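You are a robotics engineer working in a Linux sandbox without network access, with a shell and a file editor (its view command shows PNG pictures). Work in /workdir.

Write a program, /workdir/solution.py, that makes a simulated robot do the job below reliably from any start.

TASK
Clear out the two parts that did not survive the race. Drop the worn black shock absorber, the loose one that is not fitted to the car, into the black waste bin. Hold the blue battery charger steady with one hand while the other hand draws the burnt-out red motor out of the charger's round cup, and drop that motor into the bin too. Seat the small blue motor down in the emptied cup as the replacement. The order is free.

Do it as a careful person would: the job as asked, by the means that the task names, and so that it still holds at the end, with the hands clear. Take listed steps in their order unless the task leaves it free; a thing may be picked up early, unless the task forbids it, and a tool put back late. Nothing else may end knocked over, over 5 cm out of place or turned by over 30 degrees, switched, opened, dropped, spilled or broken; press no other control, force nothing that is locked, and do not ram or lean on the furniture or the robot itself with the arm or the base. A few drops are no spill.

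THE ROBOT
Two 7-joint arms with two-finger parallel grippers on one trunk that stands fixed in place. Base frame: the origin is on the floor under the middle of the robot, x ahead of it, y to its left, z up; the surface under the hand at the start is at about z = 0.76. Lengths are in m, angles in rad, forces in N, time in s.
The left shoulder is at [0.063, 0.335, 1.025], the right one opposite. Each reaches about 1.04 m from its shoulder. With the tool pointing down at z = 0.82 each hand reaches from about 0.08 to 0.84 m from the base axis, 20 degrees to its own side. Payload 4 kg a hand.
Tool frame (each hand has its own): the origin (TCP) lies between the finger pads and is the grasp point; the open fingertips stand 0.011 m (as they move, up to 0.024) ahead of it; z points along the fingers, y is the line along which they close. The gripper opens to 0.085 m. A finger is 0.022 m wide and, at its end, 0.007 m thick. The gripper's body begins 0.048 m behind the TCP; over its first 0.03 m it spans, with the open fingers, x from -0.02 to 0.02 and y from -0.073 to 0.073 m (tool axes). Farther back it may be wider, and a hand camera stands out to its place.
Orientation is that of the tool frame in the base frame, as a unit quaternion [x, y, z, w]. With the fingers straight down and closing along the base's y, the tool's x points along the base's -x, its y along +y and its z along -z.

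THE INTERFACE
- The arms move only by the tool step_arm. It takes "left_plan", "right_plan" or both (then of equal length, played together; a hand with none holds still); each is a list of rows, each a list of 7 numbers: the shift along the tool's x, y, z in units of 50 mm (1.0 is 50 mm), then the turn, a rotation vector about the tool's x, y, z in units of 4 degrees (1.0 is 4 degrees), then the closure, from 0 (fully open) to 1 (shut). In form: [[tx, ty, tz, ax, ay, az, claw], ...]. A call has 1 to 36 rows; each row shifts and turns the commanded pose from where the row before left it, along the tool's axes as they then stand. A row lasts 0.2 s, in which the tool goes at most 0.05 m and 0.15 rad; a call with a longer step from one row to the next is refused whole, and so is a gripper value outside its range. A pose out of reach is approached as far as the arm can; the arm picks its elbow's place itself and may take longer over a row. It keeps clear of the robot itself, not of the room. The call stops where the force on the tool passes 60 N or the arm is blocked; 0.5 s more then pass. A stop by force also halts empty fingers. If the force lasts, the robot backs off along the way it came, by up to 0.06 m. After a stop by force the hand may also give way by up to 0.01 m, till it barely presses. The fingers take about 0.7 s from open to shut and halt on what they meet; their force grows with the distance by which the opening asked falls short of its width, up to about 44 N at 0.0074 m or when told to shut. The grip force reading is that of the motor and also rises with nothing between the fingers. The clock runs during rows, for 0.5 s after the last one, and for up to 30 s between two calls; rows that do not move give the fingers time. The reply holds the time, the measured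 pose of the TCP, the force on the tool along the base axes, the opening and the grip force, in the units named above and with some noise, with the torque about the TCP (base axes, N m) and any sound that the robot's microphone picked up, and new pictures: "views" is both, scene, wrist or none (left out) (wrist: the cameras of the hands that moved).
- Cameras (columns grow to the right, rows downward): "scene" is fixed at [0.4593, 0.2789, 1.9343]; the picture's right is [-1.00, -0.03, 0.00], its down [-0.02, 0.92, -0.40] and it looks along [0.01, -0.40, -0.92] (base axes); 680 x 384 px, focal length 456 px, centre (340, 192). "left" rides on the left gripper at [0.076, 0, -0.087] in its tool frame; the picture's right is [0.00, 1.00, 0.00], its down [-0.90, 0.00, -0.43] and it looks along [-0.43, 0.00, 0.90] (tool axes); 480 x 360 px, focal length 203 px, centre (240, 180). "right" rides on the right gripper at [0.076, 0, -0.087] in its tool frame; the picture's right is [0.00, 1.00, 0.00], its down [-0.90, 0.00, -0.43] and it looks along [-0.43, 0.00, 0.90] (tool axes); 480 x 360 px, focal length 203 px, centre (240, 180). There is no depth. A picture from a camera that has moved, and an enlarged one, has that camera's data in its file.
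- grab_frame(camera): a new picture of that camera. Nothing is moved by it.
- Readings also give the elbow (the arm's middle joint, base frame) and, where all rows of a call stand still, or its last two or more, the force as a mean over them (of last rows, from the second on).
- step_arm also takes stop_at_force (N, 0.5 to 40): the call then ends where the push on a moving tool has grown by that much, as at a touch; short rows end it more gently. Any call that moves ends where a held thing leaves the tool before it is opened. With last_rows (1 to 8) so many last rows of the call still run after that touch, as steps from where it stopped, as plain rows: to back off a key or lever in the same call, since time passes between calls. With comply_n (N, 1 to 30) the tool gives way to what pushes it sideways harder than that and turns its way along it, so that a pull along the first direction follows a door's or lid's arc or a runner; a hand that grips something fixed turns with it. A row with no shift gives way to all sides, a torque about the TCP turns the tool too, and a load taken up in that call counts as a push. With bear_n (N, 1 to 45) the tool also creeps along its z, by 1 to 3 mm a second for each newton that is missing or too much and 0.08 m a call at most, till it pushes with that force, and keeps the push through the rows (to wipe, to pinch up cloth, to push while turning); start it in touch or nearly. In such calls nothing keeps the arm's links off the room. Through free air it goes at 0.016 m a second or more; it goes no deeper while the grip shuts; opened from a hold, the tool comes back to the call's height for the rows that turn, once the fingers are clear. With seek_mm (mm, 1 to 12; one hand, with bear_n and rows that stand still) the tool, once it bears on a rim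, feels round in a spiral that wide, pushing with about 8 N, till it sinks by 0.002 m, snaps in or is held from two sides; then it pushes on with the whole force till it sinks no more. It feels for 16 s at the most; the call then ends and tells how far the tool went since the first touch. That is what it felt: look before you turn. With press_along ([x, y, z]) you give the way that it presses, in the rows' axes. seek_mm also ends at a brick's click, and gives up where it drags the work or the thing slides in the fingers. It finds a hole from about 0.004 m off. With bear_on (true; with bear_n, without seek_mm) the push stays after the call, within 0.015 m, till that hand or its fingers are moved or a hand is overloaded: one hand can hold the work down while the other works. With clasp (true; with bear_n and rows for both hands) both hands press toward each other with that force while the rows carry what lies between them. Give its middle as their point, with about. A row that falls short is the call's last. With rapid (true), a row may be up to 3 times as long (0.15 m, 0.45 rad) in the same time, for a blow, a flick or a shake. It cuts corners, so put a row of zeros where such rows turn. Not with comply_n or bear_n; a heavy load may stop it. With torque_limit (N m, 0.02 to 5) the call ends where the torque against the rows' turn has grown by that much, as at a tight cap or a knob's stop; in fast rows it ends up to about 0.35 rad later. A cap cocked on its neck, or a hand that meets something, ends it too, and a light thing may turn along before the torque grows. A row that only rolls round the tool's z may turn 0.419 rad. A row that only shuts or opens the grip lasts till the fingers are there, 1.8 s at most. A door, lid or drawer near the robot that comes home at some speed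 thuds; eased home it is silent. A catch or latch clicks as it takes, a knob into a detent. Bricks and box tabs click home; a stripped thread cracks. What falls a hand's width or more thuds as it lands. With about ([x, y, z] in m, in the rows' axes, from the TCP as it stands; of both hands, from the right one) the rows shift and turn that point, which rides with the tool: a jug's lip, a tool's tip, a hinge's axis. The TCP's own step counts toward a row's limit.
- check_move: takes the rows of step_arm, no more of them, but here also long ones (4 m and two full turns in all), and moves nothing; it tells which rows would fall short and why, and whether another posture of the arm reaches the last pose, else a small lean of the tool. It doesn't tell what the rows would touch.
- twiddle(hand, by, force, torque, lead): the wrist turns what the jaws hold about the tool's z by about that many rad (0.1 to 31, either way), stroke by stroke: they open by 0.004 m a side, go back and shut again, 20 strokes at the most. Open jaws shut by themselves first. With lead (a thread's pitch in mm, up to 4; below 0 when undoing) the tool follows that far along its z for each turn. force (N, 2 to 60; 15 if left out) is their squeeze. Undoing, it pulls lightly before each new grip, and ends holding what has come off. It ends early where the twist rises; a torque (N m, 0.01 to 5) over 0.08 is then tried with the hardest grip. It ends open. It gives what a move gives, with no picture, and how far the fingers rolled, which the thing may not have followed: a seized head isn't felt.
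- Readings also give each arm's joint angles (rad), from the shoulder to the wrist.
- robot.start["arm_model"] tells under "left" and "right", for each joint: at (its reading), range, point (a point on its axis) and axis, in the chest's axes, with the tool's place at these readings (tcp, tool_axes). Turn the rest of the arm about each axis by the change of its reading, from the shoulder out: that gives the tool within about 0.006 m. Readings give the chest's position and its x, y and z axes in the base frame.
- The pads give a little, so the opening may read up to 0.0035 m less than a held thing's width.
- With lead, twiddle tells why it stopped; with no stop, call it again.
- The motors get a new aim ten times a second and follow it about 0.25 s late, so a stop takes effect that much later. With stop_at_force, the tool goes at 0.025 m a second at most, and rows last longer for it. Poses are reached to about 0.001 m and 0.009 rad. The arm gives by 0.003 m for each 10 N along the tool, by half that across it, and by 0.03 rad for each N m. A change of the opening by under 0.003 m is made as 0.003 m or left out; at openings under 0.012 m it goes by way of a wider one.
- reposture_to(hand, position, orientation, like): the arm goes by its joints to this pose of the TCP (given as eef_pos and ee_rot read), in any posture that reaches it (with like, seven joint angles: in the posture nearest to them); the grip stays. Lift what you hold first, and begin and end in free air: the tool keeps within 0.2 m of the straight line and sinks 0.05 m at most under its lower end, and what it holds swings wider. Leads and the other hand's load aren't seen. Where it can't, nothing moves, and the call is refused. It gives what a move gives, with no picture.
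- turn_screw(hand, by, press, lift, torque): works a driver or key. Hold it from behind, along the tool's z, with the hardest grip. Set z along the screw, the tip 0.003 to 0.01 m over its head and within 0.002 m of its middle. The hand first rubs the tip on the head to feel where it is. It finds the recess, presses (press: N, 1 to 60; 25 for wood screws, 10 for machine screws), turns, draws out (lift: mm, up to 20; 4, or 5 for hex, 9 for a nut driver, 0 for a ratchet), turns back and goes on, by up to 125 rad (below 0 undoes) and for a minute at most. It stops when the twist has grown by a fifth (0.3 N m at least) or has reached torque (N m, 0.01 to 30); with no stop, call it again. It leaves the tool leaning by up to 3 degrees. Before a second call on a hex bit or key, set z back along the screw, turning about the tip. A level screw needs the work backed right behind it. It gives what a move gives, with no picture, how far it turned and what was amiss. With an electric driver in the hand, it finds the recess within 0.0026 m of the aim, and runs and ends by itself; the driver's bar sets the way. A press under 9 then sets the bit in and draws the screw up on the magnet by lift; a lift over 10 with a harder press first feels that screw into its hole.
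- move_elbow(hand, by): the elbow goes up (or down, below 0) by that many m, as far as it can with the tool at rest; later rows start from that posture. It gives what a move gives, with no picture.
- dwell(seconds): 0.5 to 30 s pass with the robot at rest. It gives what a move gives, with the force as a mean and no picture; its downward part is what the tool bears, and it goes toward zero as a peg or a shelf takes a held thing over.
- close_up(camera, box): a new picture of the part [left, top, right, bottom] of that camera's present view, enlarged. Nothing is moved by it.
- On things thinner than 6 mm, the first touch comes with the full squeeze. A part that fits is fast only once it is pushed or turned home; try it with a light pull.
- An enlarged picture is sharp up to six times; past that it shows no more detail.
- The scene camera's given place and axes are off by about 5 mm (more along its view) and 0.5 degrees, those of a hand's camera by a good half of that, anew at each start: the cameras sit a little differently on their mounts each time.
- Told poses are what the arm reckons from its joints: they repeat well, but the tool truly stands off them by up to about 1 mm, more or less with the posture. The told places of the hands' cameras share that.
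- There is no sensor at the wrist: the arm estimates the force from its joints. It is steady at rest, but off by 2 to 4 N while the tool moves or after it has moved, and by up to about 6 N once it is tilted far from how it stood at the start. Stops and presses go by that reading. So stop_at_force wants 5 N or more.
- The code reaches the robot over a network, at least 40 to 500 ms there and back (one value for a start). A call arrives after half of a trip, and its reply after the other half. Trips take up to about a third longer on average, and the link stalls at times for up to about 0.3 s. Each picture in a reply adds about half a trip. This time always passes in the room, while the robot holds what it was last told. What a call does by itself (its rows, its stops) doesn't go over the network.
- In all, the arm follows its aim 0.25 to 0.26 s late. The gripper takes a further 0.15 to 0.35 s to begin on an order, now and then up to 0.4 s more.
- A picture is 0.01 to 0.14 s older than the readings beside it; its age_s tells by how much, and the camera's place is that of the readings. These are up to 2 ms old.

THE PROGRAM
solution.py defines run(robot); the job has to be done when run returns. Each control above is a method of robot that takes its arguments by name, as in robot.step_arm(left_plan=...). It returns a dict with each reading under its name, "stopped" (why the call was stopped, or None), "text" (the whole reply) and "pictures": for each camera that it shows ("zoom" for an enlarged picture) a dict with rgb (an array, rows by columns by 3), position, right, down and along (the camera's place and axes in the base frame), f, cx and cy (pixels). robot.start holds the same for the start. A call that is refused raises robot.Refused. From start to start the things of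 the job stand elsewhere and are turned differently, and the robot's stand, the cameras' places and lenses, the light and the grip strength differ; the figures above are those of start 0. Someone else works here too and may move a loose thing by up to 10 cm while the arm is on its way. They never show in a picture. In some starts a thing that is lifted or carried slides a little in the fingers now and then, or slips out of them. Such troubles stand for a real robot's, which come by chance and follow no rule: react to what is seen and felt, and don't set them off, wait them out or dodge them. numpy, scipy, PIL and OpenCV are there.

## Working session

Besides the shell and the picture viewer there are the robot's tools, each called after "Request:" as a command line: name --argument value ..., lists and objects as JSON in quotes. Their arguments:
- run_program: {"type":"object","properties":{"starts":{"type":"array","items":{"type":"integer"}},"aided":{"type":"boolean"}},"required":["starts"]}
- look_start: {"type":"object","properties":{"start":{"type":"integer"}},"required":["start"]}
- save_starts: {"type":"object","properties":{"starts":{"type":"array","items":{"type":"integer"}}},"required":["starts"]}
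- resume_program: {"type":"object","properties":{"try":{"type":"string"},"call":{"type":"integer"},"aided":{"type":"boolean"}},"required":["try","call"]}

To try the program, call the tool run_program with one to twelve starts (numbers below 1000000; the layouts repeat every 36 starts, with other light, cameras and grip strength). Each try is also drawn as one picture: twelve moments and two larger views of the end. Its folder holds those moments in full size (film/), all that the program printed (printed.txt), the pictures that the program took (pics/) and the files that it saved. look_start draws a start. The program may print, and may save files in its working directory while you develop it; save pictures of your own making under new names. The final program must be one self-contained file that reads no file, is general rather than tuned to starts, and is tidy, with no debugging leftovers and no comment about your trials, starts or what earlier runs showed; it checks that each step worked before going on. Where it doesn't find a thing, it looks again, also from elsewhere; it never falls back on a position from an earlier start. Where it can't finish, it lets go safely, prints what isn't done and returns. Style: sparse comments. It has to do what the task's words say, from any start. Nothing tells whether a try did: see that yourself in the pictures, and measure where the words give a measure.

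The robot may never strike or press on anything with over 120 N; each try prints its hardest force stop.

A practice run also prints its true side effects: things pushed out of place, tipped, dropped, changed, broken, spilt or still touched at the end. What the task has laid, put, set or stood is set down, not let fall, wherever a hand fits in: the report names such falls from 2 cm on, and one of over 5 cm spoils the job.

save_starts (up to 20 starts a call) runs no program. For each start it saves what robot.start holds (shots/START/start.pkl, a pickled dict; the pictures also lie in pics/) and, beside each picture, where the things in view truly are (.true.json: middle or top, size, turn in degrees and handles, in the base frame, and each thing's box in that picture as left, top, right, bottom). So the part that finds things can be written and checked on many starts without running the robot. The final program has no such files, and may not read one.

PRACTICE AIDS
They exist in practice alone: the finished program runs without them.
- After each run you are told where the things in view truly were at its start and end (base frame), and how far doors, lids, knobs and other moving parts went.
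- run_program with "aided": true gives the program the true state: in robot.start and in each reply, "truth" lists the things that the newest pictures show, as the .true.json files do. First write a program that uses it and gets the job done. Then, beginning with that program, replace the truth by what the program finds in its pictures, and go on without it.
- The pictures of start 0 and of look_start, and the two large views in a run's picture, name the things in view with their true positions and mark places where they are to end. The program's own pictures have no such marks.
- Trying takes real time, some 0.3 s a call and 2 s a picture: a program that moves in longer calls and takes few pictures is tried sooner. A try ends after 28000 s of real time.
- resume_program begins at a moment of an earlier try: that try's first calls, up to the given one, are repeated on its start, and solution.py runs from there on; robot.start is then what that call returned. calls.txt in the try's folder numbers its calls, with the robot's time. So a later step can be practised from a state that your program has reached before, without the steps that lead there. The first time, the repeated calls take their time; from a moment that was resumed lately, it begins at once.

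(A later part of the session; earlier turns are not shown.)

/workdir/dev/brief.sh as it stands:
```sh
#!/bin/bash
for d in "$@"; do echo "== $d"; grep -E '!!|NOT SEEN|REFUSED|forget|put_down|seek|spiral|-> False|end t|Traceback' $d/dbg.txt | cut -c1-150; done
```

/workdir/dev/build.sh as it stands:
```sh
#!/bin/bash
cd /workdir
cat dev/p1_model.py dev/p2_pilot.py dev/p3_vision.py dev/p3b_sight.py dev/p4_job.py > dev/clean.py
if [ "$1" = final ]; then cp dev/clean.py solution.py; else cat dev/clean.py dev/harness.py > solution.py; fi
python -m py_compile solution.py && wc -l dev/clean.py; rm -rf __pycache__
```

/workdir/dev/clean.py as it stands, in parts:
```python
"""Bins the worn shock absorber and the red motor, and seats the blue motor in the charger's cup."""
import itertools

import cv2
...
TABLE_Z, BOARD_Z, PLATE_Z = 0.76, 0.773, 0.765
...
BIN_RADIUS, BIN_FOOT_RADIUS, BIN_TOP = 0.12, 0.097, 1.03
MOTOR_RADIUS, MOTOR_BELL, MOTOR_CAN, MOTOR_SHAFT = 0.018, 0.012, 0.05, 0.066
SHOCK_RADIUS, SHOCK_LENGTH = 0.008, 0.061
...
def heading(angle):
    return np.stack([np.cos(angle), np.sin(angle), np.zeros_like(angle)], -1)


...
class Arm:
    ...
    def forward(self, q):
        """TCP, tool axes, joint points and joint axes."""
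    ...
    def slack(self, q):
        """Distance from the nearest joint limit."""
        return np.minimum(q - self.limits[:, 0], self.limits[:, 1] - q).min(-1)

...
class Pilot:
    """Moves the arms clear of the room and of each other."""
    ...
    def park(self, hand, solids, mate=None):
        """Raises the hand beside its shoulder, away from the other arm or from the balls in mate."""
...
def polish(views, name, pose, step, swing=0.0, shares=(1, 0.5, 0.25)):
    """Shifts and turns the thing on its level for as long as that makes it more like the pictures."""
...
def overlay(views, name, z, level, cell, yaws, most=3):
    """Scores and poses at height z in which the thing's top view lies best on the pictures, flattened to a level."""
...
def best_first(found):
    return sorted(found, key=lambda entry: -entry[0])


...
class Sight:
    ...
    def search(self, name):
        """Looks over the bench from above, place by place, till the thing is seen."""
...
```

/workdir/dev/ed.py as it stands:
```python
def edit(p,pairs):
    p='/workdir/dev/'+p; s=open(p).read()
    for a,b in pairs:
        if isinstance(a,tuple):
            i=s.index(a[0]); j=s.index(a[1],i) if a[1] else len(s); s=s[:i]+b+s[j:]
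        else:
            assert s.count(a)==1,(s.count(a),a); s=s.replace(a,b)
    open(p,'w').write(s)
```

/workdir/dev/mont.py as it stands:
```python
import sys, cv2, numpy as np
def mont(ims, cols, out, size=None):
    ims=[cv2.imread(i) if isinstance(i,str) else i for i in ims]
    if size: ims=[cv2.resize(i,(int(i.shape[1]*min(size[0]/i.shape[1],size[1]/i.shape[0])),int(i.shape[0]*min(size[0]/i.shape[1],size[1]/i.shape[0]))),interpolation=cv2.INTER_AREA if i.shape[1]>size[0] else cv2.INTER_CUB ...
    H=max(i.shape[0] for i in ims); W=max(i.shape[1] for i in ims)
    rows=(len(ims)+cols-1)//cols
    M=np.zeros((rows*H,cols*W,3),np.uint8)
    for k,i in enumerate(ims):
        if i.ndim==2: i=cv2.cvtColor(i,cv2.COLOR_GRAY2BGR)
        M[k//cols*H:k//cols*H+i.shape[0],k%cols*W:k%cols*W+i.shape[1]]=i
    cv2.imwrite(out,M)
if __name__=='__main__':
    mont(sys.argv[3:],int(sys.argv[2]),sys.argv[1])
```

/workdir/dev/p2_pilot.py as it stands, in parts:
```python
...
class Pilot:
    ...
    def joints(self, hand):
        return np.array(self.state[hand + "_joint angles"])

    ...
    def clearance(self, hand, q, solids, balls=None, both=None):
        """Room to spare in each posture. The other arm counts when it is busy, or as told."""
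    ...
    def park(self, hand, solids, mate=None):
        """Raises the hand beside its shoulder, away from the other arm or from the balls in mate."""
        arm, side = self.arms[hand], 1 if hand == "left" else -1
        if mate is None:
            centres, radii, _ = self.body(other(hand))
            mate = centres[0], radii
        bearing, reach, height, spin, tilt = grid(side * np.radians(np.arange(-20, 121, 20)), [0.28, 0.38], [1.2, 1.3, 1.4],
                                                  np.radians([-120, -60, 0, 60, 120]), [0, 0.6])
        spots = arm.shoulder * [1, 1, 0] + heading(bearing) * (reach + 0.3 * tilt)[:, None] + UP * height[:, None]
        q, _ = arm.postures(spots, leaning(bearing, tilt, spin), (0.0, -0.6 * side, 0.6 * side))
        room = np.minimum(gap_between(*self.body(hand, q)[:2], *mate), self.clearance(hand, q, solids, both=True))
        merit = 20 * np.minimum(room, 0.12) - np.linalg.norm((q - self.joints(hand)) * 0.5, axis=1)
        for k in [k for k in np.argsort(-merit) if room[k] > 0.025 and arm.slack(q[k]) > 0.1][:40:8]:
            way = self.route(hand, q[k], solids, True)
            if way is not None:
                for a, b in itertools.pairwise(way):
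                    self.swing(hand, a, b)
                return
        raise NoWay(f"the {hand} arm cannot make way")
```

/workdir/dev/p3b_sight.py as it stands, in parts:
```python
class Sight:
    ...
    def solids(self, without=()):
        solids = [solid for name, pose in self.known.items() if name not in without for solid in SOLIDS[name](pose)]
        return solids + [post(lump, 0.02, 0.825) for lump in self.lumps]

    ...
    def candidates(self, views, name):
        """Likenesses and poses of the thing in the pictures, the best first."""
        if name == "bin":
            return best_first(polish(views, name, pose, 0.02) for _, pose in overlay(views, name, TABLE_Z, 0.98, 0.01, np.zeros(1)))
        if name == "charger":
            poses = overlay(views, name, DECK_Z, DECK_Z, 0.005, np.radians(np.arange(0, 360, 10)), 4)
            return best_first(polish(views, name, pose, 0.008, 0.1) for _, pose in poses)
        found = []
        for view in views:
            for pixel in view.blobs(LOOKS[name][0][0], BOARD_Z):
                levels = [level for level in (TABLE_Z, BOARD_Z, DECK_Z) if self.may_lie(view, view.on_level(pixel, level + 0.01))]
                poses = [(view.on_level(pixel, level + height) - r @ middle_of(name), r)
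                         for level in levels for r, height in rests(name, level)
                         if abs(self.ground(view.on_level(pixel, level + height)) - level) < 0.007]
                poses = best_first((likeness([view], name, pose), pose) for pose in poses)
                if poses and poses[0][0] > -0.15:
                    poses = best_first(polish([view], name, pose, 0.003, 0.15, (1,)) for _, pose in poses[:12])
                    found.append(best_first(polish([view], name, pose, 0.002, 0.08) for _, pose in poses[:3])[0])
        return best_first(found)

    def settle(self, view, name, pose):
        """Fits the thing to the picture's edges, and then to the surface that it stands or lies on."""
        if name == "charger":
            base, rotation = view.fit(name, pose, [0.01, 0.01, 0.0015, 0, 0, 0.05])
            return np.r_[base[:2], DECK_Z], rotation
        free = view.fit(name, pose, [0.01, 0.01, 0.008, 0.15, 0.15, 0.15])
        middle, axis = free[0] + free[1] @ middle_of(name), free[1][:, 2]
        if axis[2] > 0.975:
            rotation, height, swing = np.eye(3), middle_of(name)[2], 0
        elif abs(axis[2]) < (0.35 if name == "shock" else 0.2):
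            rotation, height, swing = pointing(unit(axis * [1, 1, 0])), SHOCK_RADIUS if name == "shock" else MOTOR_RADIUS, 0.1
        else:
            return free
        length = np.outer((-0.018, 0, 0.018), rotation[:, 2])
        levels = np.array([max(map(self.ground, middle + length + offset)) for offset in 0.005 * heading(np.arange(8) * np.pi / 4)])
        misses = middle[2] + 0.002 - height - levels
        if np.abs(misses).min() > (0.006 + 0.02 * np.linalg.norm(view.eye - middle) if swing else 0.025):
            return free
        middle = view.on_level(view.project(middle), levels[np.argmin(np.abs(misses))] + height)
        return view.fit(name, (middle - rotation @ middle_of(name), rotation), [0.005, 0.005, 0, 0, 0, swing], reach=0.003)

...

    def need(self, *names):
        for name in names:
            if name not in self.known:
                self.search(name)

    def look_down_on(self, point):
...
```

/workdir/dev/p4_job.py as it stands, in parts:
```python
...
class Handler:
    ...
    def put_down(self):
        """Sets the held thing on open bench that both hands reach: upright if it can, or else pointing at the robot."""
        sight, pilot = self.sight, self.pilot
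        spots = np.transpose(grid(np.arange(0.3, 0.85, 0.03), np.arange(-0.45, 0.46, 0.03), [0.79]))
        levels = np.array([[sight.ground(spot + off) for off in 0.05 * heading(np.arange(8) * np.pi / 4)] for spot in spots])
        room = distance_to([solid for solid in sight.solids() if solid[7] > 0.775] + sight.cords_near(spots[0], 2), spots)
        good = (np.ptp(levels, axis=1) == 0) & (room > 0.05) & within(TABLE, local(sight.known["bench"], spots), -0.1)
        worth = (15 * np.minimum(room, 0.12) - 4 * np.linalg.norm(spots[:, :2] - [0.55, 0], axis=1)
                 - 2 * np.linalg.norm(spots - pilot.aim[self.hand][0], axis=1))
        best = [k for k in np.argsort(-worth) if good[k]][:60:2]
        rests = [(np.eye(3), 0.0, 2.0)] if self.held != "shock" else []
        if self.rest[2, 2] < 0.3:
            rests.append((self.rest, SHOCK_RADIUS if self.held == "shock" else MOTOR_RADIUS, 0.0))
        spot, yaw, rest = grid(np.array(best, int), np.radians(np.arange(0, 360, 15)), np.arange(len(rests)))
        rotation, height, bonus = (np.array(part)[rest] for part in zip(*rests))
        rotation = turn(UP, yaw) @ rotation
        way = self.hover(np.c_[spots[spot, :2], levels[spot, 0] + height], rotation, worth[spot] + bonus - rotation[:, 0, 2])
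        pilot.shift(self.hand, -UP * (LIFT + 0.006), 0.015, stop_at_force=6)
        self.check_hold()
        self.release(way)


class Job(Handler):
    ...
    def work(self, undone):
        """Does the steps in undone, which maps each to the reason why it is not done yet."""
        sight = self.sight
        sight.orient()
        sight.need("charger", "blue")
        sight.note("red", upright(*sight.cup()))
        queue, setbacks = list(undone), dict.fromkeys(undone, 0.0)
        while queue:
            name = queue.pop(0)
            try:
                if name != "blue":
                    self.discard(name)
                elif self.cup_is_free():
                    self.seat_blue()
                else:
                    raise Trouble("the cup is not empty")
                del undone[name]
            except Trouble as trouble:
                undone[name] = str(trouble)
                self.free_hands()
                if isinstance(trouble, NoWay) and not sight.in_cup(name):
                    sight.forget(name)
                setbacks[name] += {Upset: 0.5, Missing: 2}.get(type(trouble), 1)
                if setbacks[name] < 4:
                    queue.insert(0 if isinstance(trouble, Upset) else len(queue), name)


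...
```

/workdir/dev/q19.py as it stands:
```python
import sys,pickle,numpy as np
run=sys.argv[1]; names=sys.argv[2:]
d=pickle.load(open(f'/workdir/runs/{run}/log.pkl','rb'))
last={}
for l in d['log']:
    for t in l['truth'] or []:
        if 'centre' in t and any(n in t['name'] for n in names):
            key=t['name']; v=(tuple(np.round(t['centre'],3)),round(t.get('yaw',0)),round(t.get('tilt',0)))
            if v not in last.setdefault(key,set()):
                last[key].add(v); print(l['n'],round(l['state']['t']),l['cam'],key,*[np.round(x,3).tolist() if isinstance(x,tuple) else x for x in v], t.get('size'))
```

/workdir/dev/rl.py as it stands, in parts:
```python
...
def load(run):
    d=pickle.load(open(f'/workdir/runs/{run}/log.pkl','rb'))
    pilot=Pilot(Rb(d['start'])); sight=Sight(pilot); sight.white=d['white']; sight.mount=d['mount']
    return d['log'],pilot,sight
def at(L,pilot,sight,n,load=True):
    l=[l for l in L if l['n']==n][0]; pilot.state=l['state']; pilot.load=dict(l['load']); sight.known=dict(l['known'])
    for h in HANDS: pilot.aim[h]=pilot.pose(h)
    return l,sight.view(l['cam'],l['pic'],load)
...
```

```bash
cd /workdir; dev/brief.sh runs/034*; cut -c1-170 runs/034_start152/dbg.txt | sed -n 8,200p; python dev/q19.py 034_start152 bin
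```

```text
== runs/034_start148
    forget shock pic15
end t 174.4 cpu 31
== runs/034_start150
 NOT SEEN blue pic4
    forget shock pic16
end t 179.1 cpu 34
== runs/034_start152
     !! NoWay the left arm cannot make way
     !! NoWay the left arm cannot make way
 !! NoWay the left arm cannot make way
end t 201.6 cpu 84
== runs/034_start153
end t 209.2 cpu 34
== runs/034_start154
  !! Upset the red motor slipped out of the fingers
  !! Upset the red motor slipped out of the fingers
end t 261.7 cpu 57
== runs/034_start155
 NOT SEEN blue pic4
end t 200.4 cpu 35
== runs/034_start157
    forget shock pic15
    NOT SEEN shock pic17
end t 157.6 cpu 37
== runs/034_start159
    forget shock pic15
   !! NoWay no hand can get at the shock absorber
end t 186.8 cpu 44
== runs/034_start161
 NOT SEEN blue pic4
    forget shock pic16
end t 181.7 cpu 40
== runs/034_start167
    forget shock pic15
end t 171.6 cpu 37
== runs/034_start179
    forget shock pic15
end t 174.8 cpu 33
== runs/034_start207
    forget shock pic15
end t 177.3 cpu 35
 = blue pic5 [0.410 -0.275 0.800] ax[0.00 0.00 1.00] err[1.5 0.3 0.0] true yaw28 tilt0
 lumps 5 [0.508 -0.104 0.795] [0.528 -0.096 0.795] cords 48
= red pic5 [0.732 -0.105 0.829] ax[0.00 0.00 1.00] err[5.7 1.5 0.0] true yaw135 tilt0
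discard red t=10
 draw_red  t=10
  close_in charger t=10
   come_to r [0.750 -0.243 0.826] az0 t0 w22 m3.0 t=10
   = charger pic7 [0.748 -0.160 0.800] yaw135 err[-1.1 1.0] true yaw135 tilt0
   come_to r [0.738 -0.244 0.826] az0 t0 w22 m3.4 t=26
  pinch r [0.738 -0.244 0.826] az0 t0 w22 m3.4 t=29
   -> width 0.0041
  close_in red t=37
   come_to l [0.723 -0.103 0.851] az-60 t20 w60 m1.3 t=37
   = red pic11 [0.726 -0.107 0.827] ax[0.00 0.00 1.00] err[0.2 0.1 -2.0] true yaw135 tilt0
   come_to l [0.724 -0.104 0.849] az-60 t20 w60 m1.6 t=47
  pinch l [0.724 -0.104 0.849] az-60 t20 w60 m1.6 t=49
   -> width 0.0356
 throw_away  t=64
  carry  t=64
   -> [0.955 0.240 1.100] tilt 75
  = bin pic15 [0.948 0.229 0.760] yaw0 err[1.0 1.0] true yaw-104 tilt0
  lower_into_bin  t=72
   -> [0.948 0.229 1.090]
  # step_arm 75.3 ['heard: thud']
discard shock t=79
 search shock t=79
  look_down_on [0.514 -0.076 0.793] t=79
   -> right
  = shock pic17 [0.515 0.027 0.781] ax[0.14 0.99 0.00] err[-0.6 -1.3 0.0] true yaw90 tilt0
  lumps 7 [0.500 -0.104 0.795] [0.528 -0.096 0.795] cords 55
 pick_up shock t=83
  close_in shock t=83
   come_to r [0.515 0.023 0.799] az0 t0 w56 m-1.1 t=83
    park left t=94
     !! NoWay the left arm cannot make way
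   come_to r [0.515 0.023 0.799] az0 t0 w56 m-1.1 t=94
    park left t=94
     !! NoWay the left arm cannot make way
   come_to l [0.515 0.023 0.799] az0 t0 w56 m-1.1 t=94
    park right t=126
   = shock pic19 [0.516 0.028 0.781] ax[0.14 0.99 0.00] err[-0.1 -0.3 0.0] true yaw90 tilt0
   come_to l [0.515 0.024 0.799] az0 t0 w56 m-0.9 t=135
  pinch l [0.515 0.024 0.799] az0 t0 w56 m-0.9 t=140
   -> width 0.0160
 throw_away  t=148
  carry  t=148
   -> [0.948 0.229 1.100] tilt 75
  = bin pic23 [0.931 0.214 0.760] yaw0 err[0.0 1.0] true yaw-102 tilt0
  lower_into_bin  t=157
   -> [0.931 0.214 1.090]
  # step_arm 160.4 ['heard: thud']
seat_blue  t=164
 pick_up blue t=164
  close_in blue t=164
   come_to l [0.412 -0.271 0.822] az-120 t25v w60 m1.9 t=164
   = blue pic25 [0.408 -0.275 0.800] ax[0.00 0.00 1.00] err[0.2 0.5 0.0] true yaw28 tilt0
   come_to l [0.410 -0.271 0.822] az-120 t25v w60 m2.1 t=177
  pinch l [0.410 -0.271 0.822] az-120 t25v w60 m2.1 t=180
   -> width 0.0351
 hover  t=188
  carry  t=188
   -> [0.723 -0.102 0.911] tilt 25
 lower_into_cup  t=193
  in_hand  t=193
   -> pic29 moved [-0.2 -0.0 3.3] [0.725 -0.107 0.887] ax[0.00 0.00 1.00] err[0.2 -1.3 -1.8] true yaw77 tilt0
  = charger pic30 [0.750 -0.162 0.800] yaw135 err[1.3 -1.3] true yaw135 tilt0
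  -> True base [0.7277 -0.1080 0.7995] F[-0.2 1.2 5.3]
 = blue pic30 [0.728 -0.108 0.826] ax[-0.00 0.00 1.00] err[2.6 -1.9 -62.5] true yaw77 tilt0
 = charger pic32 [0.750 -0.164 0.800] yaw135 err[1.2 -2.5] true yaw135 tilt0
 = blue pic33 [0.728 -0.108 0.827] ax[0.00 0.00 1.00] err[1.2 -1.3 -2.0] true yaw77 tilt0
park left t=202
 !! NoWay the left arm cannot make way
end t 201.6 cpu 84
1 0 scene waste bin [0.947, 0.228, 0.895] -104 0 [0.24, 0.24, 0.27]
16 83 right waste bin [0.931, 0.213, 0.895] -102 0 [0.24, 0.24, 0.27]
```

View /workdir/runs/034_start152/film.png

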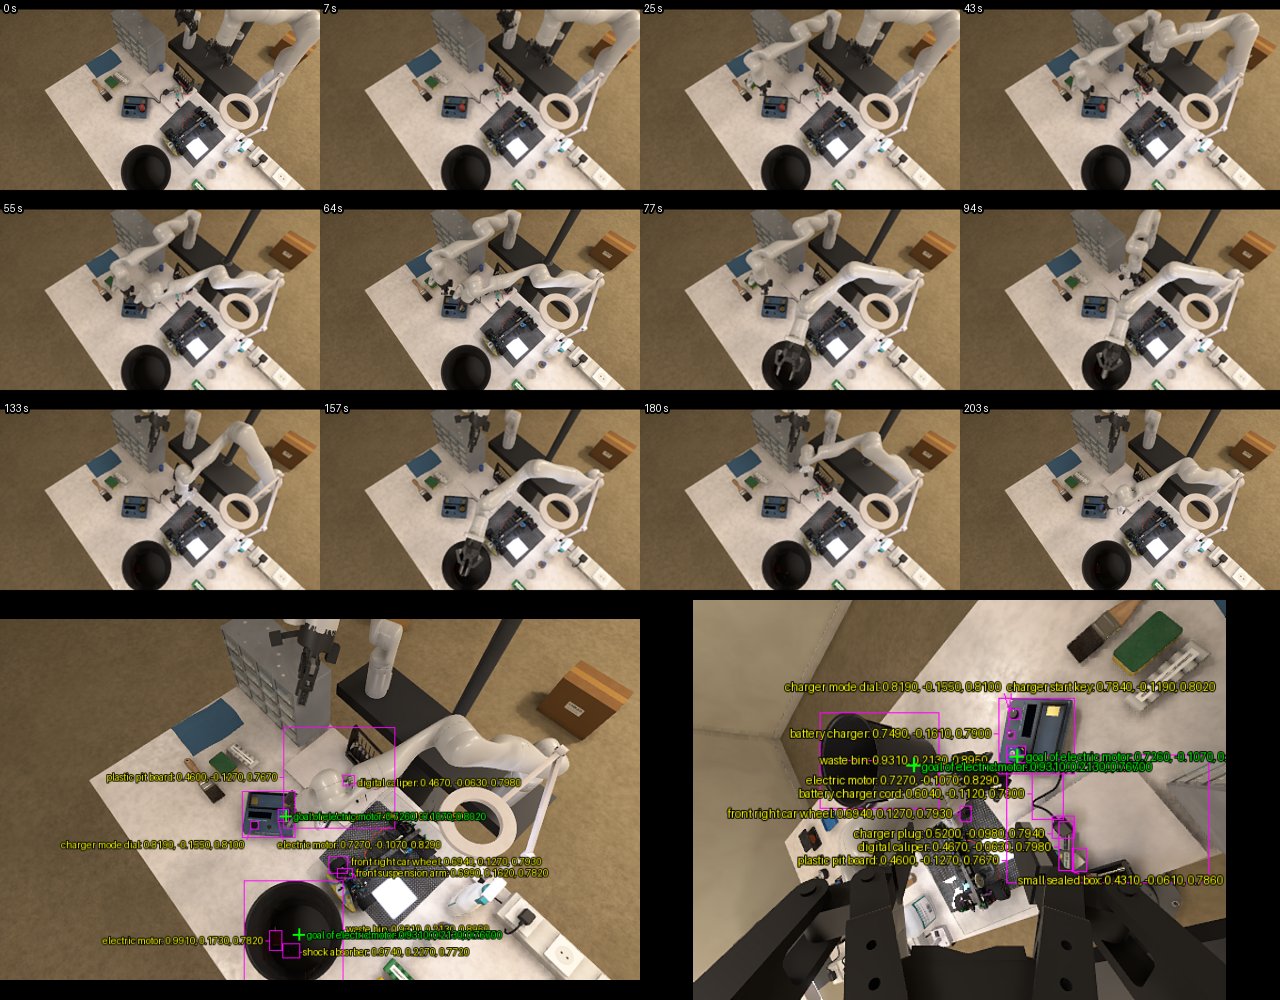

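```bash
cd /workdir; cat > dev/q25.py <<'EOF'
import sys,time; A=sys.argv[1:]; sys.argv=sys.argv[:1]
exec(open('/workdir/dev/rl.py').read().split("if __name__")[0])
for a in A:
    if '_' in a: L,pilot,sight=load(a); run=a; continue
    n,h=a.split(':'); n=int(n) if n else L[-1]['n']
    l,v=at(L,pilot,sight,n); sight.lumps,sight.cords=l['clutter']
    for seed in range(3):
        pilot.random=np.random.default_rng(seed); goals=[]; tries=[]
        pilot.swing=lambda hand,a,b: goals.append(b)
        def route(hand,goal,solids,both,f=Pilot.route):
            w=f(pilot,hand,goal,solids,both); tries.append((np.round(pilot.arms[hand].forward(goal)[0][0],2).tolist(),w is not None)); return w
        pilot.route=route; t=time.time()
        try: pilot.park(h,sight.solids())
        except NoWay as e: print(e)
        print(run,n,h,round(time.time()-t,1),len(goals),tries)
EOF
python dev/q25.py 034_start152 17:left :left 034_start161 :left
```

```text
the left arm cannot make way
034_start152 17 left 10.1 0 [([-0.22, 0.82, 1.3], False), ([-0.22, 0.82, 1.3], False), ([-0.03, 0.89, 1.2], False), ([-0.17, 0.73, 1.4], False), ([-0.02, 0.79, 1.4], False)]
the left arm cannot make way
034_start152 17 left 9.6 0 [([-0.22, 0.82, 1.3], False), ([-0.22, 0.82, 1.3], False), ([-0.03, 0.89, 1.2], False), ([-0.17, 0.73, 1.4], False), ([-0.02, 0.79, 1.4], False)]
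the left arm cannot make way
034_start152 17 left 9.4 0 [([-0.22, 0.82, 1.3], False), ([-0.22, 0.82, 1.3], False), ([-0.03, 0.89, 1.2], False), ([-0.17, 0.73, 1.4], False), ([-0.02, 0.79, 1.4], False)]
the left arm cannot make way
034_start152 33 left 9.5 0 [([-0.03, 0.89, 1.3], False), ([-0.22, 0.82, 1.2], False), ([0.49, 0.69, 1.2], False), ([-0.22, 0.82, 1.2], False), ([0.29, 0.73, 1.4], False)]
the left arm cannot make way
034_start152 33 left 9.1 0 [([-0.03, 0.89, 1.3], False), ([-0.22, 0.82, 1.2], False), ([0.49, 0.69, 1.2], False), ([-0.22, 0.82, 1.2], False), ([0.29, 0.73, 1.4], False)]
the left arm cannot make way
034_start152 33 left 8.8 0 [([-0.03, 0.89, 1.3], False), ([-0.22, 0.82, 1.2], False), ([0.49, 0.69, 1.2], False), ([-0.22, 0.82, 1.2], False), ([0.29, 0.73, 1.4], False)]
034_start161 35 left 0.2 1 [([0.49, 0.18, 1.4], True)]
034_start161 35 left 0.1 1 [([0.49, 0.18, 1.4], True)]
034_start161 35 left 0.2 1 [([0.49, 0.18, 1.4], True)]
```

```bash
cd /workdir/dev; cat > /tmp/e.py <<'EOF'
from ed import edit
edit('p2_pilot.py',[("""        for k in [k for k in np.argsort(-merit) if room[k] > 0.025 and arm.slack(q[k]) > 0.1][:40:8]:
            way = self.route(hand, q[k], solids, True)
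""","""        good = np.flatnonzero((room > 0.025) & (arm.slack(q) > 0.1))
        for share in np.linspace(0.2, 0.9, 6) if len(good) else ():
            midway = self.joints(hand) + (q[good] - self.joints(hand)) * share
            merit[good] += 25 * np.minimum(self.clearance(hand, midway, solids, both=True), 0)
        for k in good[np.argsort(-merit[good])][:40:8]:
            way = self.route(hand, q[k], solids, True)
""")])
EOF
PYTHONPATH=. python /tmp/e.py; ./build.sh; cd ..; python dev/q25.py 034_start152 17:left :left 034_start161 :left 034_start179 :left :right 034_start150 :left
```

```text
1849 dev/clean.py
034_start152 17 left 0.3 2 [([0.5, 0.18, 1.4], True)]
034_start152 17 left 0.3 2 [([0.5, 0.18, 1.4], True)]
034_start152 17 left 0.3 2 [([0.5, 0.18, 1.4], True)]
034_start152 33 left 0.3 1 [([0.5, 0.18, 1.4], True)]
034_start152 33 left 0.3 1 [([0.5, 0.18, 1.4], True)]
034_start152 33 left 0.3 1 [([0.5, 0.18, 1.4], True)]
034_start161 35 left 0.3 1 [([0.49, 0.18, 1.4], True)]
034_start161 35 left 0.3 1 [([0.49, 0.18, 1.4], True)]
034_start161 35 left 0.3 1 [([0.49, 0.18, 1.4], True)]
034_start179 34 left 0.4 1 [([0.59, 0.14, 1.2], True)]
034_start179 34 left 0.4 1 [([0.59, 0.14, 1.2], True)]
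034_start179 34 left 0.4 1 [([0.59, 0.14, 1.2], True)]
034_start179 34 right 0.4 1 [([0.62, -0.33, 1.3], True)]
034_start179 34 right 0.4 1 [([0.62, -0.33, 1.3], True)]
034_start179 34 right 0.4 1 [([0.62, -0.33, 1.3], True)]
034_start150 35 left 0.4 1 [([0.59, 0.14, 1.2], True)]
034_start150 35 left 0.4 1 [([0.59, 0.14, 1.2], True)]
034_start150 35 left 0.4 1 [([0.59, 0.14, 1.2], True)]
```

```bash
cd /workdir; python - <<'EOF'
import ast,re,collections
src=open('dev/clean.py').read(); t=ast.parse(src)
names=collections.Counter(re.findall(r'[A-Za-z_][A-Za-z_0-9]*',src))
defs=[]
for n in ast.walk(t):
    if isinstance(n,(ast.FunctionDef,ast.ClassDef)): defs.append(n.name)
    if isinstance(n,ast.Name) and isinstance(n.ctx,ast.Store): defs.append(n.id)
    if isinstance(n,ast.Attribute) and isinstance(n.ctx,ast.Store): defs.append(n.attr)
print('once:',sorted({d for d in defs if names[d]==1}))
for f in ast.walk(t):
    if isinstance(f,ast.FunctionDef):
        st={n.id for n in ast.walk(f) if isinstance(n,ast.Name) and isinstance(n.ctx,ast.Store)}|{a.arg for a in f.args.args}
        ld={n.id for n in ast.walk(f) if isinstance(n,ast.Name) and isinstance(n.ctx,ast.Load)}
        if st-ld-{'_','self'}: print(f.name,'unused',st-ld-{'_','self'})
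L=src.split('\n'); print(collections.Counter((len(l)//10)*10 for l in L if len(l)>=110))
print([i+1 for i,l in enumerate(L) if len(l)>130])
print([l.strip() for l in L if '#' in l]); print([l for l in L if re.search(r'open\(|print\(|truth|pickle',l)])
EOF
sed -n 290,325p dev/p3_vision.py
```

```text
once: ['MOTOR_BELL']
Counter({110: 87, 120: 32, 130: 4})
[993, 1024]
['# The charger, in its own frame.', '# The bench, from the middle of its pit board. Solids are (x0, x1, y0, y1, top).', '# The ends of each edge of the dark mat under the car, and the direction of its lighter side.', '(-0.046, 0.126, 0.191, 0.596, 1.06),  # drawer cabinet', '(0.054, 0.128, -0.136, 0.042, 0.83), (0.07, 0.112, -0.136, 0.042, 0.95),  # tool stand', '(-0.032, 0.015, -0.136, -0.07, 0.78),  # small parts', '(-0.275, -0.205, -0.43, -0.24, 0.826), (-0.012, 0.06, -0.452, -0.262, 0.826),  # car', '(-0.075, 0.04, -0.63, -0.57, 1.03), (-0.158, -0.112, -0.63, -0.585, 0.872),  # bottles', '(-0.25, -0.19, -0.632, -0.572, 0.82), (-0.41, -0.29, -0.72, -0.568, 0.784),  # cup, packs', '(-0.68, -0.465, -0.718, -0.548, 0.785), (-0.7, 0.13, -1.5, -0.74, 0.9),  # scale, far tools', '(-0.335, -0.195, 0.222, 0.365, 0.793), (-0.425, -0.36, 0.195, 0.428, 0.777),  # sponge, brush', '(-0.365, -0.115, 0.405, 0.59, 0.764),  # cloth', "# How the things look: convex parts in the thing's frame, each with its kind of colour, the main one first.", '# The mix of red, green and blue in which each kind stands out.', '# The ends of each edge of a pad, and the direction of its lighter side.', 'self.lost = {"shock": None, "blue": None}  # things to be found, and where they last were', 'self.glimpsed = set()  # things seen only in passing', "self.lumps = found[0][distance_to([box(bench, *FIXTURES[0])], found[0]) > 0.09]  # the cabinet's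 shade is as dark", '# The closing fingers swing it square to them.', '# The fingers draw the thing to their middle and square to them.', 'sight.search("charger")  # a sideways grip hides the cup from the hand\'s camera later on']
['        print(f"Stopped: {trouble}.")', '        print(f"Not done: the {NAMES[name]} is not in the {\'cup\' if name == \'blue\' else \'bin\'} ({reason}).")', '        print("Done: the shock absorber and the red motor are in the bin, and the blue motor is in the cup.")']


def overlay(views, name, z, level, cell, yaws, most=3):
    """Scores and poses at height z in which the thing's top view lies best on the pictures, flattened to a level."""
    half = int(max(np.abs(corners[:, :2]).max() for _, corners in LOOKS[name]) * 1.1 / cell) + 1
    xs, ys = np.arange(-half, 1.3 / cell + half) * cell, np.arange(-0.9 / cell - half, 0.9 / cell + half) * cell
    x, y = np.meshgrid(xs, ys)
    pixels = [view.project(np.dstack([x, y, 0 * x + level])) for view in views]
    kinds = sorted({kind for kind, _ in LOOKS[name]} - {"any"})
    plans = {kind: sum(sample(view.match[kind], at) for view, at in zip(views, pixels)) for kind in kinds}
    scores = []
    for yaw in yaws:
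        label = np.zeros((2 * half + 1, 2 * half + 1), np.uint8)
        for kind, corners in LOOKS[name]:
            polygon = cv2.convexHull(np.float32(corners @ turn(UP, yaw)[:2].T / cell + half))
            fill(label, polygon, kinds.index(kind) + 1 if kind in kinds else 0)
        masks = [np.float32(label == k + 1) for k in range(len(kinds))]
        scores.append(sum(cv2.matchTemplate(plans[kind], mask, cv2.TM_CCORR) / np.sqrt(mask.sum() + 1)
                          for kind, mask in zip(kinds, masks)))
    scores, poses = np.array(scores), []
    for _ in range(most):
        k, row, column = np.unravel_index(np.argmax(scores), scores.shape)
        poses.append((scores[k, row, column], upright(xs[column + half], ys[row + half], z, yaws[k])))
        alike = np.cos(yaws - yaws[k]) > 0.8
        scores[alike, max(row - half // 2, 0):row + half // 2, max(column - half // 2, 0):column + half // 2] = -np.inf
    return poses


def rests(name, level):
    """Ways in which a small thing may rest: its rotation, and the height of its main part over the surface."""
    def tipped(tilt, count):
        return turn(UP, np.arange(count) * 2 * np.pi / count) @ turn([0, 1, 0], tilt)

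    if name == "shock":
        return [(r, SHOCK_RADIUS) for r in tipped(np.pi / 2, 20)]
    askew_in_cup = [(r, 0.038) for r in tipped(0.75, 10)] if level == DECK_Z else []
```

```bash
cd /workdir/dev; sed -n '993p;1024p' clean.py; cat > /tmp/e.py <<'EOF'
from ed import edit
edit('p1_model.py',[("MOTOR_RADIUS, MOTOR_BELL, MOTOR_CAN, MOTOR_SHAFT = 0.018, 0.012, 0.05, 0.066","MOTOR_RADIUS, MOTOR_CAN, MOTOR_SHAFT = 0.018, 0.05, 0.066"),
 ("import itertools\n","import contextlib\nimport itertools\n")])
edit('p3b_sight.py',[("""            return best_first(polish(views, name, pose, 0.02) for _, pose in overlay(views, name, TABLE_Z, 0.98, 0.01, np.zeros(1)))
""","""            poses = overlay(views, name, TABLE_Z, 0.98, 0.01, np.zeros(1))
            return best_first(polish(views, name, pose, 0.02) for _, pose in poses)
"""),
("""        levels = np.array([max(map(self.ground, middle + length + offset)) for offset in 0.005 * heading(np.arange(8) * np.pi / 4)])
""","""        around = middle + 0.005 * heading(np.arange(8) * np.pi / 4)
        levels = np.array([max(map(self.ground, place + length)) for place in around])
""")])
edit('p4_job.py',[("""        if self.rest[2, 2] < 0.3:
""","""        if not rests or self.rest[2, 2] < 0.3:
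"""),
("""        sight.need("charger", "blue")
""","""        sight.need("charger")
        with contextlib.suppress(Missing):
            sight.need("blue")  # so that the arms keep clear of it
"""),
("""            except Trouble as trouble:
                undone[name] = str(trouble)
""","""            except Exception as trouble:
                undone[name] = str(trouble)
"""),
("""    except Trouble as trouble:
        print(f"Stopped""","""    except Exception as trouble:
        print(f"Stopped""")])
edit('p3b_sight.py',[("""    def need(self, *names):
        for name in names:
            if name not in self.known:
                self.search(name)
""","""    def need(self, name):
        if name not in self.known:
            self.search(name)
""")])
EOF
PYTHONPATH=. python /tmp/e.py; grep -n "need(" p*.py; ./build.sh final; cd ..; cmp solution.py dev/clean.py && tail -62 solution.py; python -c "
import importlib.util as u; s=u.spec_from_file_location('s','solution.py'); m=u.module_from_spec(s); s.loader.exec_module(m); print('imports ok')"; rm -rf __pycache__
```

```text
            return best_first(polish(views, name, pose, 0.02) for _, pose in overlay(views, name, TABLE_Z, 0.98, 0.01, np.zeros(1)))
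        levels = np.array([max(map(self.ground, middle + length + offset)) for offset in 0.005 * heading(np.arange(8) * np.pi / 4)])
p3b_sight.py:264:    def need(self, name):
p4_job.py:133:            self.sight.need(name)
p4_job.py:481:        self.sight.need("red")
p4_job.py:519:        sight.need(name)
p4_job.py:573:        sight.need("blue")
p4_job.py:617:        sight.need("charger")
p4_job.py:619:            sight.need("blue")  # so that the arms keep clear of it
1853 dev/clean.py
    def cup_is_free(self):
        sight = self.sight
        place = sight.known["red"][0] if "red" in sight.known else sight.lost.get("red")
        return place is None or np.linalg.norm((place - sight.cup())[:2]) > 0.06

    def free_hands(self):
        """Sets down what is still held; failing that, lowers it till it touches something."""
        try:
            if self.held:
                self.put_down()
        except Trouble:
            if self.held:
                hand, name = self.hand, self.held
                self.pilot.shift(hand, -UP * 0.35, 0.02, stop_at_force=6)
                self.pilot.grip(hand, 0.06)
                self.let_go()
                self.sight.lost[name] = self.pilot.pose(hand)[0] * [1, 1, 0]
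                self.pilot.shift(hand, UP * 0.1)

    def work(self, undone):
        """Does the steps in undone, which maps each to the reason why it is not done yet."""
        sight = self.sight
        sight.orient()
        sight.need("charger")
        with contextlib.suppress(Missing):
            sight.need("blue")  # so that the arms keep clear of it
        sight.note("red", upright(*sight.cup()))
        queue, setbacks = list(undone), dict.fromkeys(undone, 0.0)
        while queue:
            name = queue.pop(0)
            try:
                if name != "blue":
                    self.discard(name)
                elif self.cup_is_free():
                    self.seat_blue()
                else:
                    raise Trouble("the cup is not empty")
                del undone[name]
            except Exception as trouble:
                undone[name] = str(trouble)
                self.free_hands()
                if isinstance(trouble, NoWay) and not sight.in_cup(name):
                    sight.forget(name)
                setbacks[name] += {Upset: 0.5, Missing: 2}.get(type(trouble), 1)
                if setbacks[name] < 4:
                    queue.insert(0 if isinstance(trouble, Upset) else len(queue), name)


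def run(robot):
    job = Job(robot)
    undone = dict.fromkeys(("red", "shock", "blue"), "it was not begun")
    try:
        job.work(undone)
        for hand in HANDS:
            if job.pilot.pose(hand)[0][2] < 1.15:
                job.pilot.park(hand, job.sight.solids())
    except Exception as trouble:
        print(f"Stopped: {trouble}.")
    for name, reason in undone.items():
        print(f"Not done: the {NAMES[name]} is not in the {'cup' if name == 'blue' else 'bin'} ({reason}).")
    if not undone:
        print("Done: the shock absorber and the red motor are in the bin, and the blue motor is in the cup.")
imports ok
```

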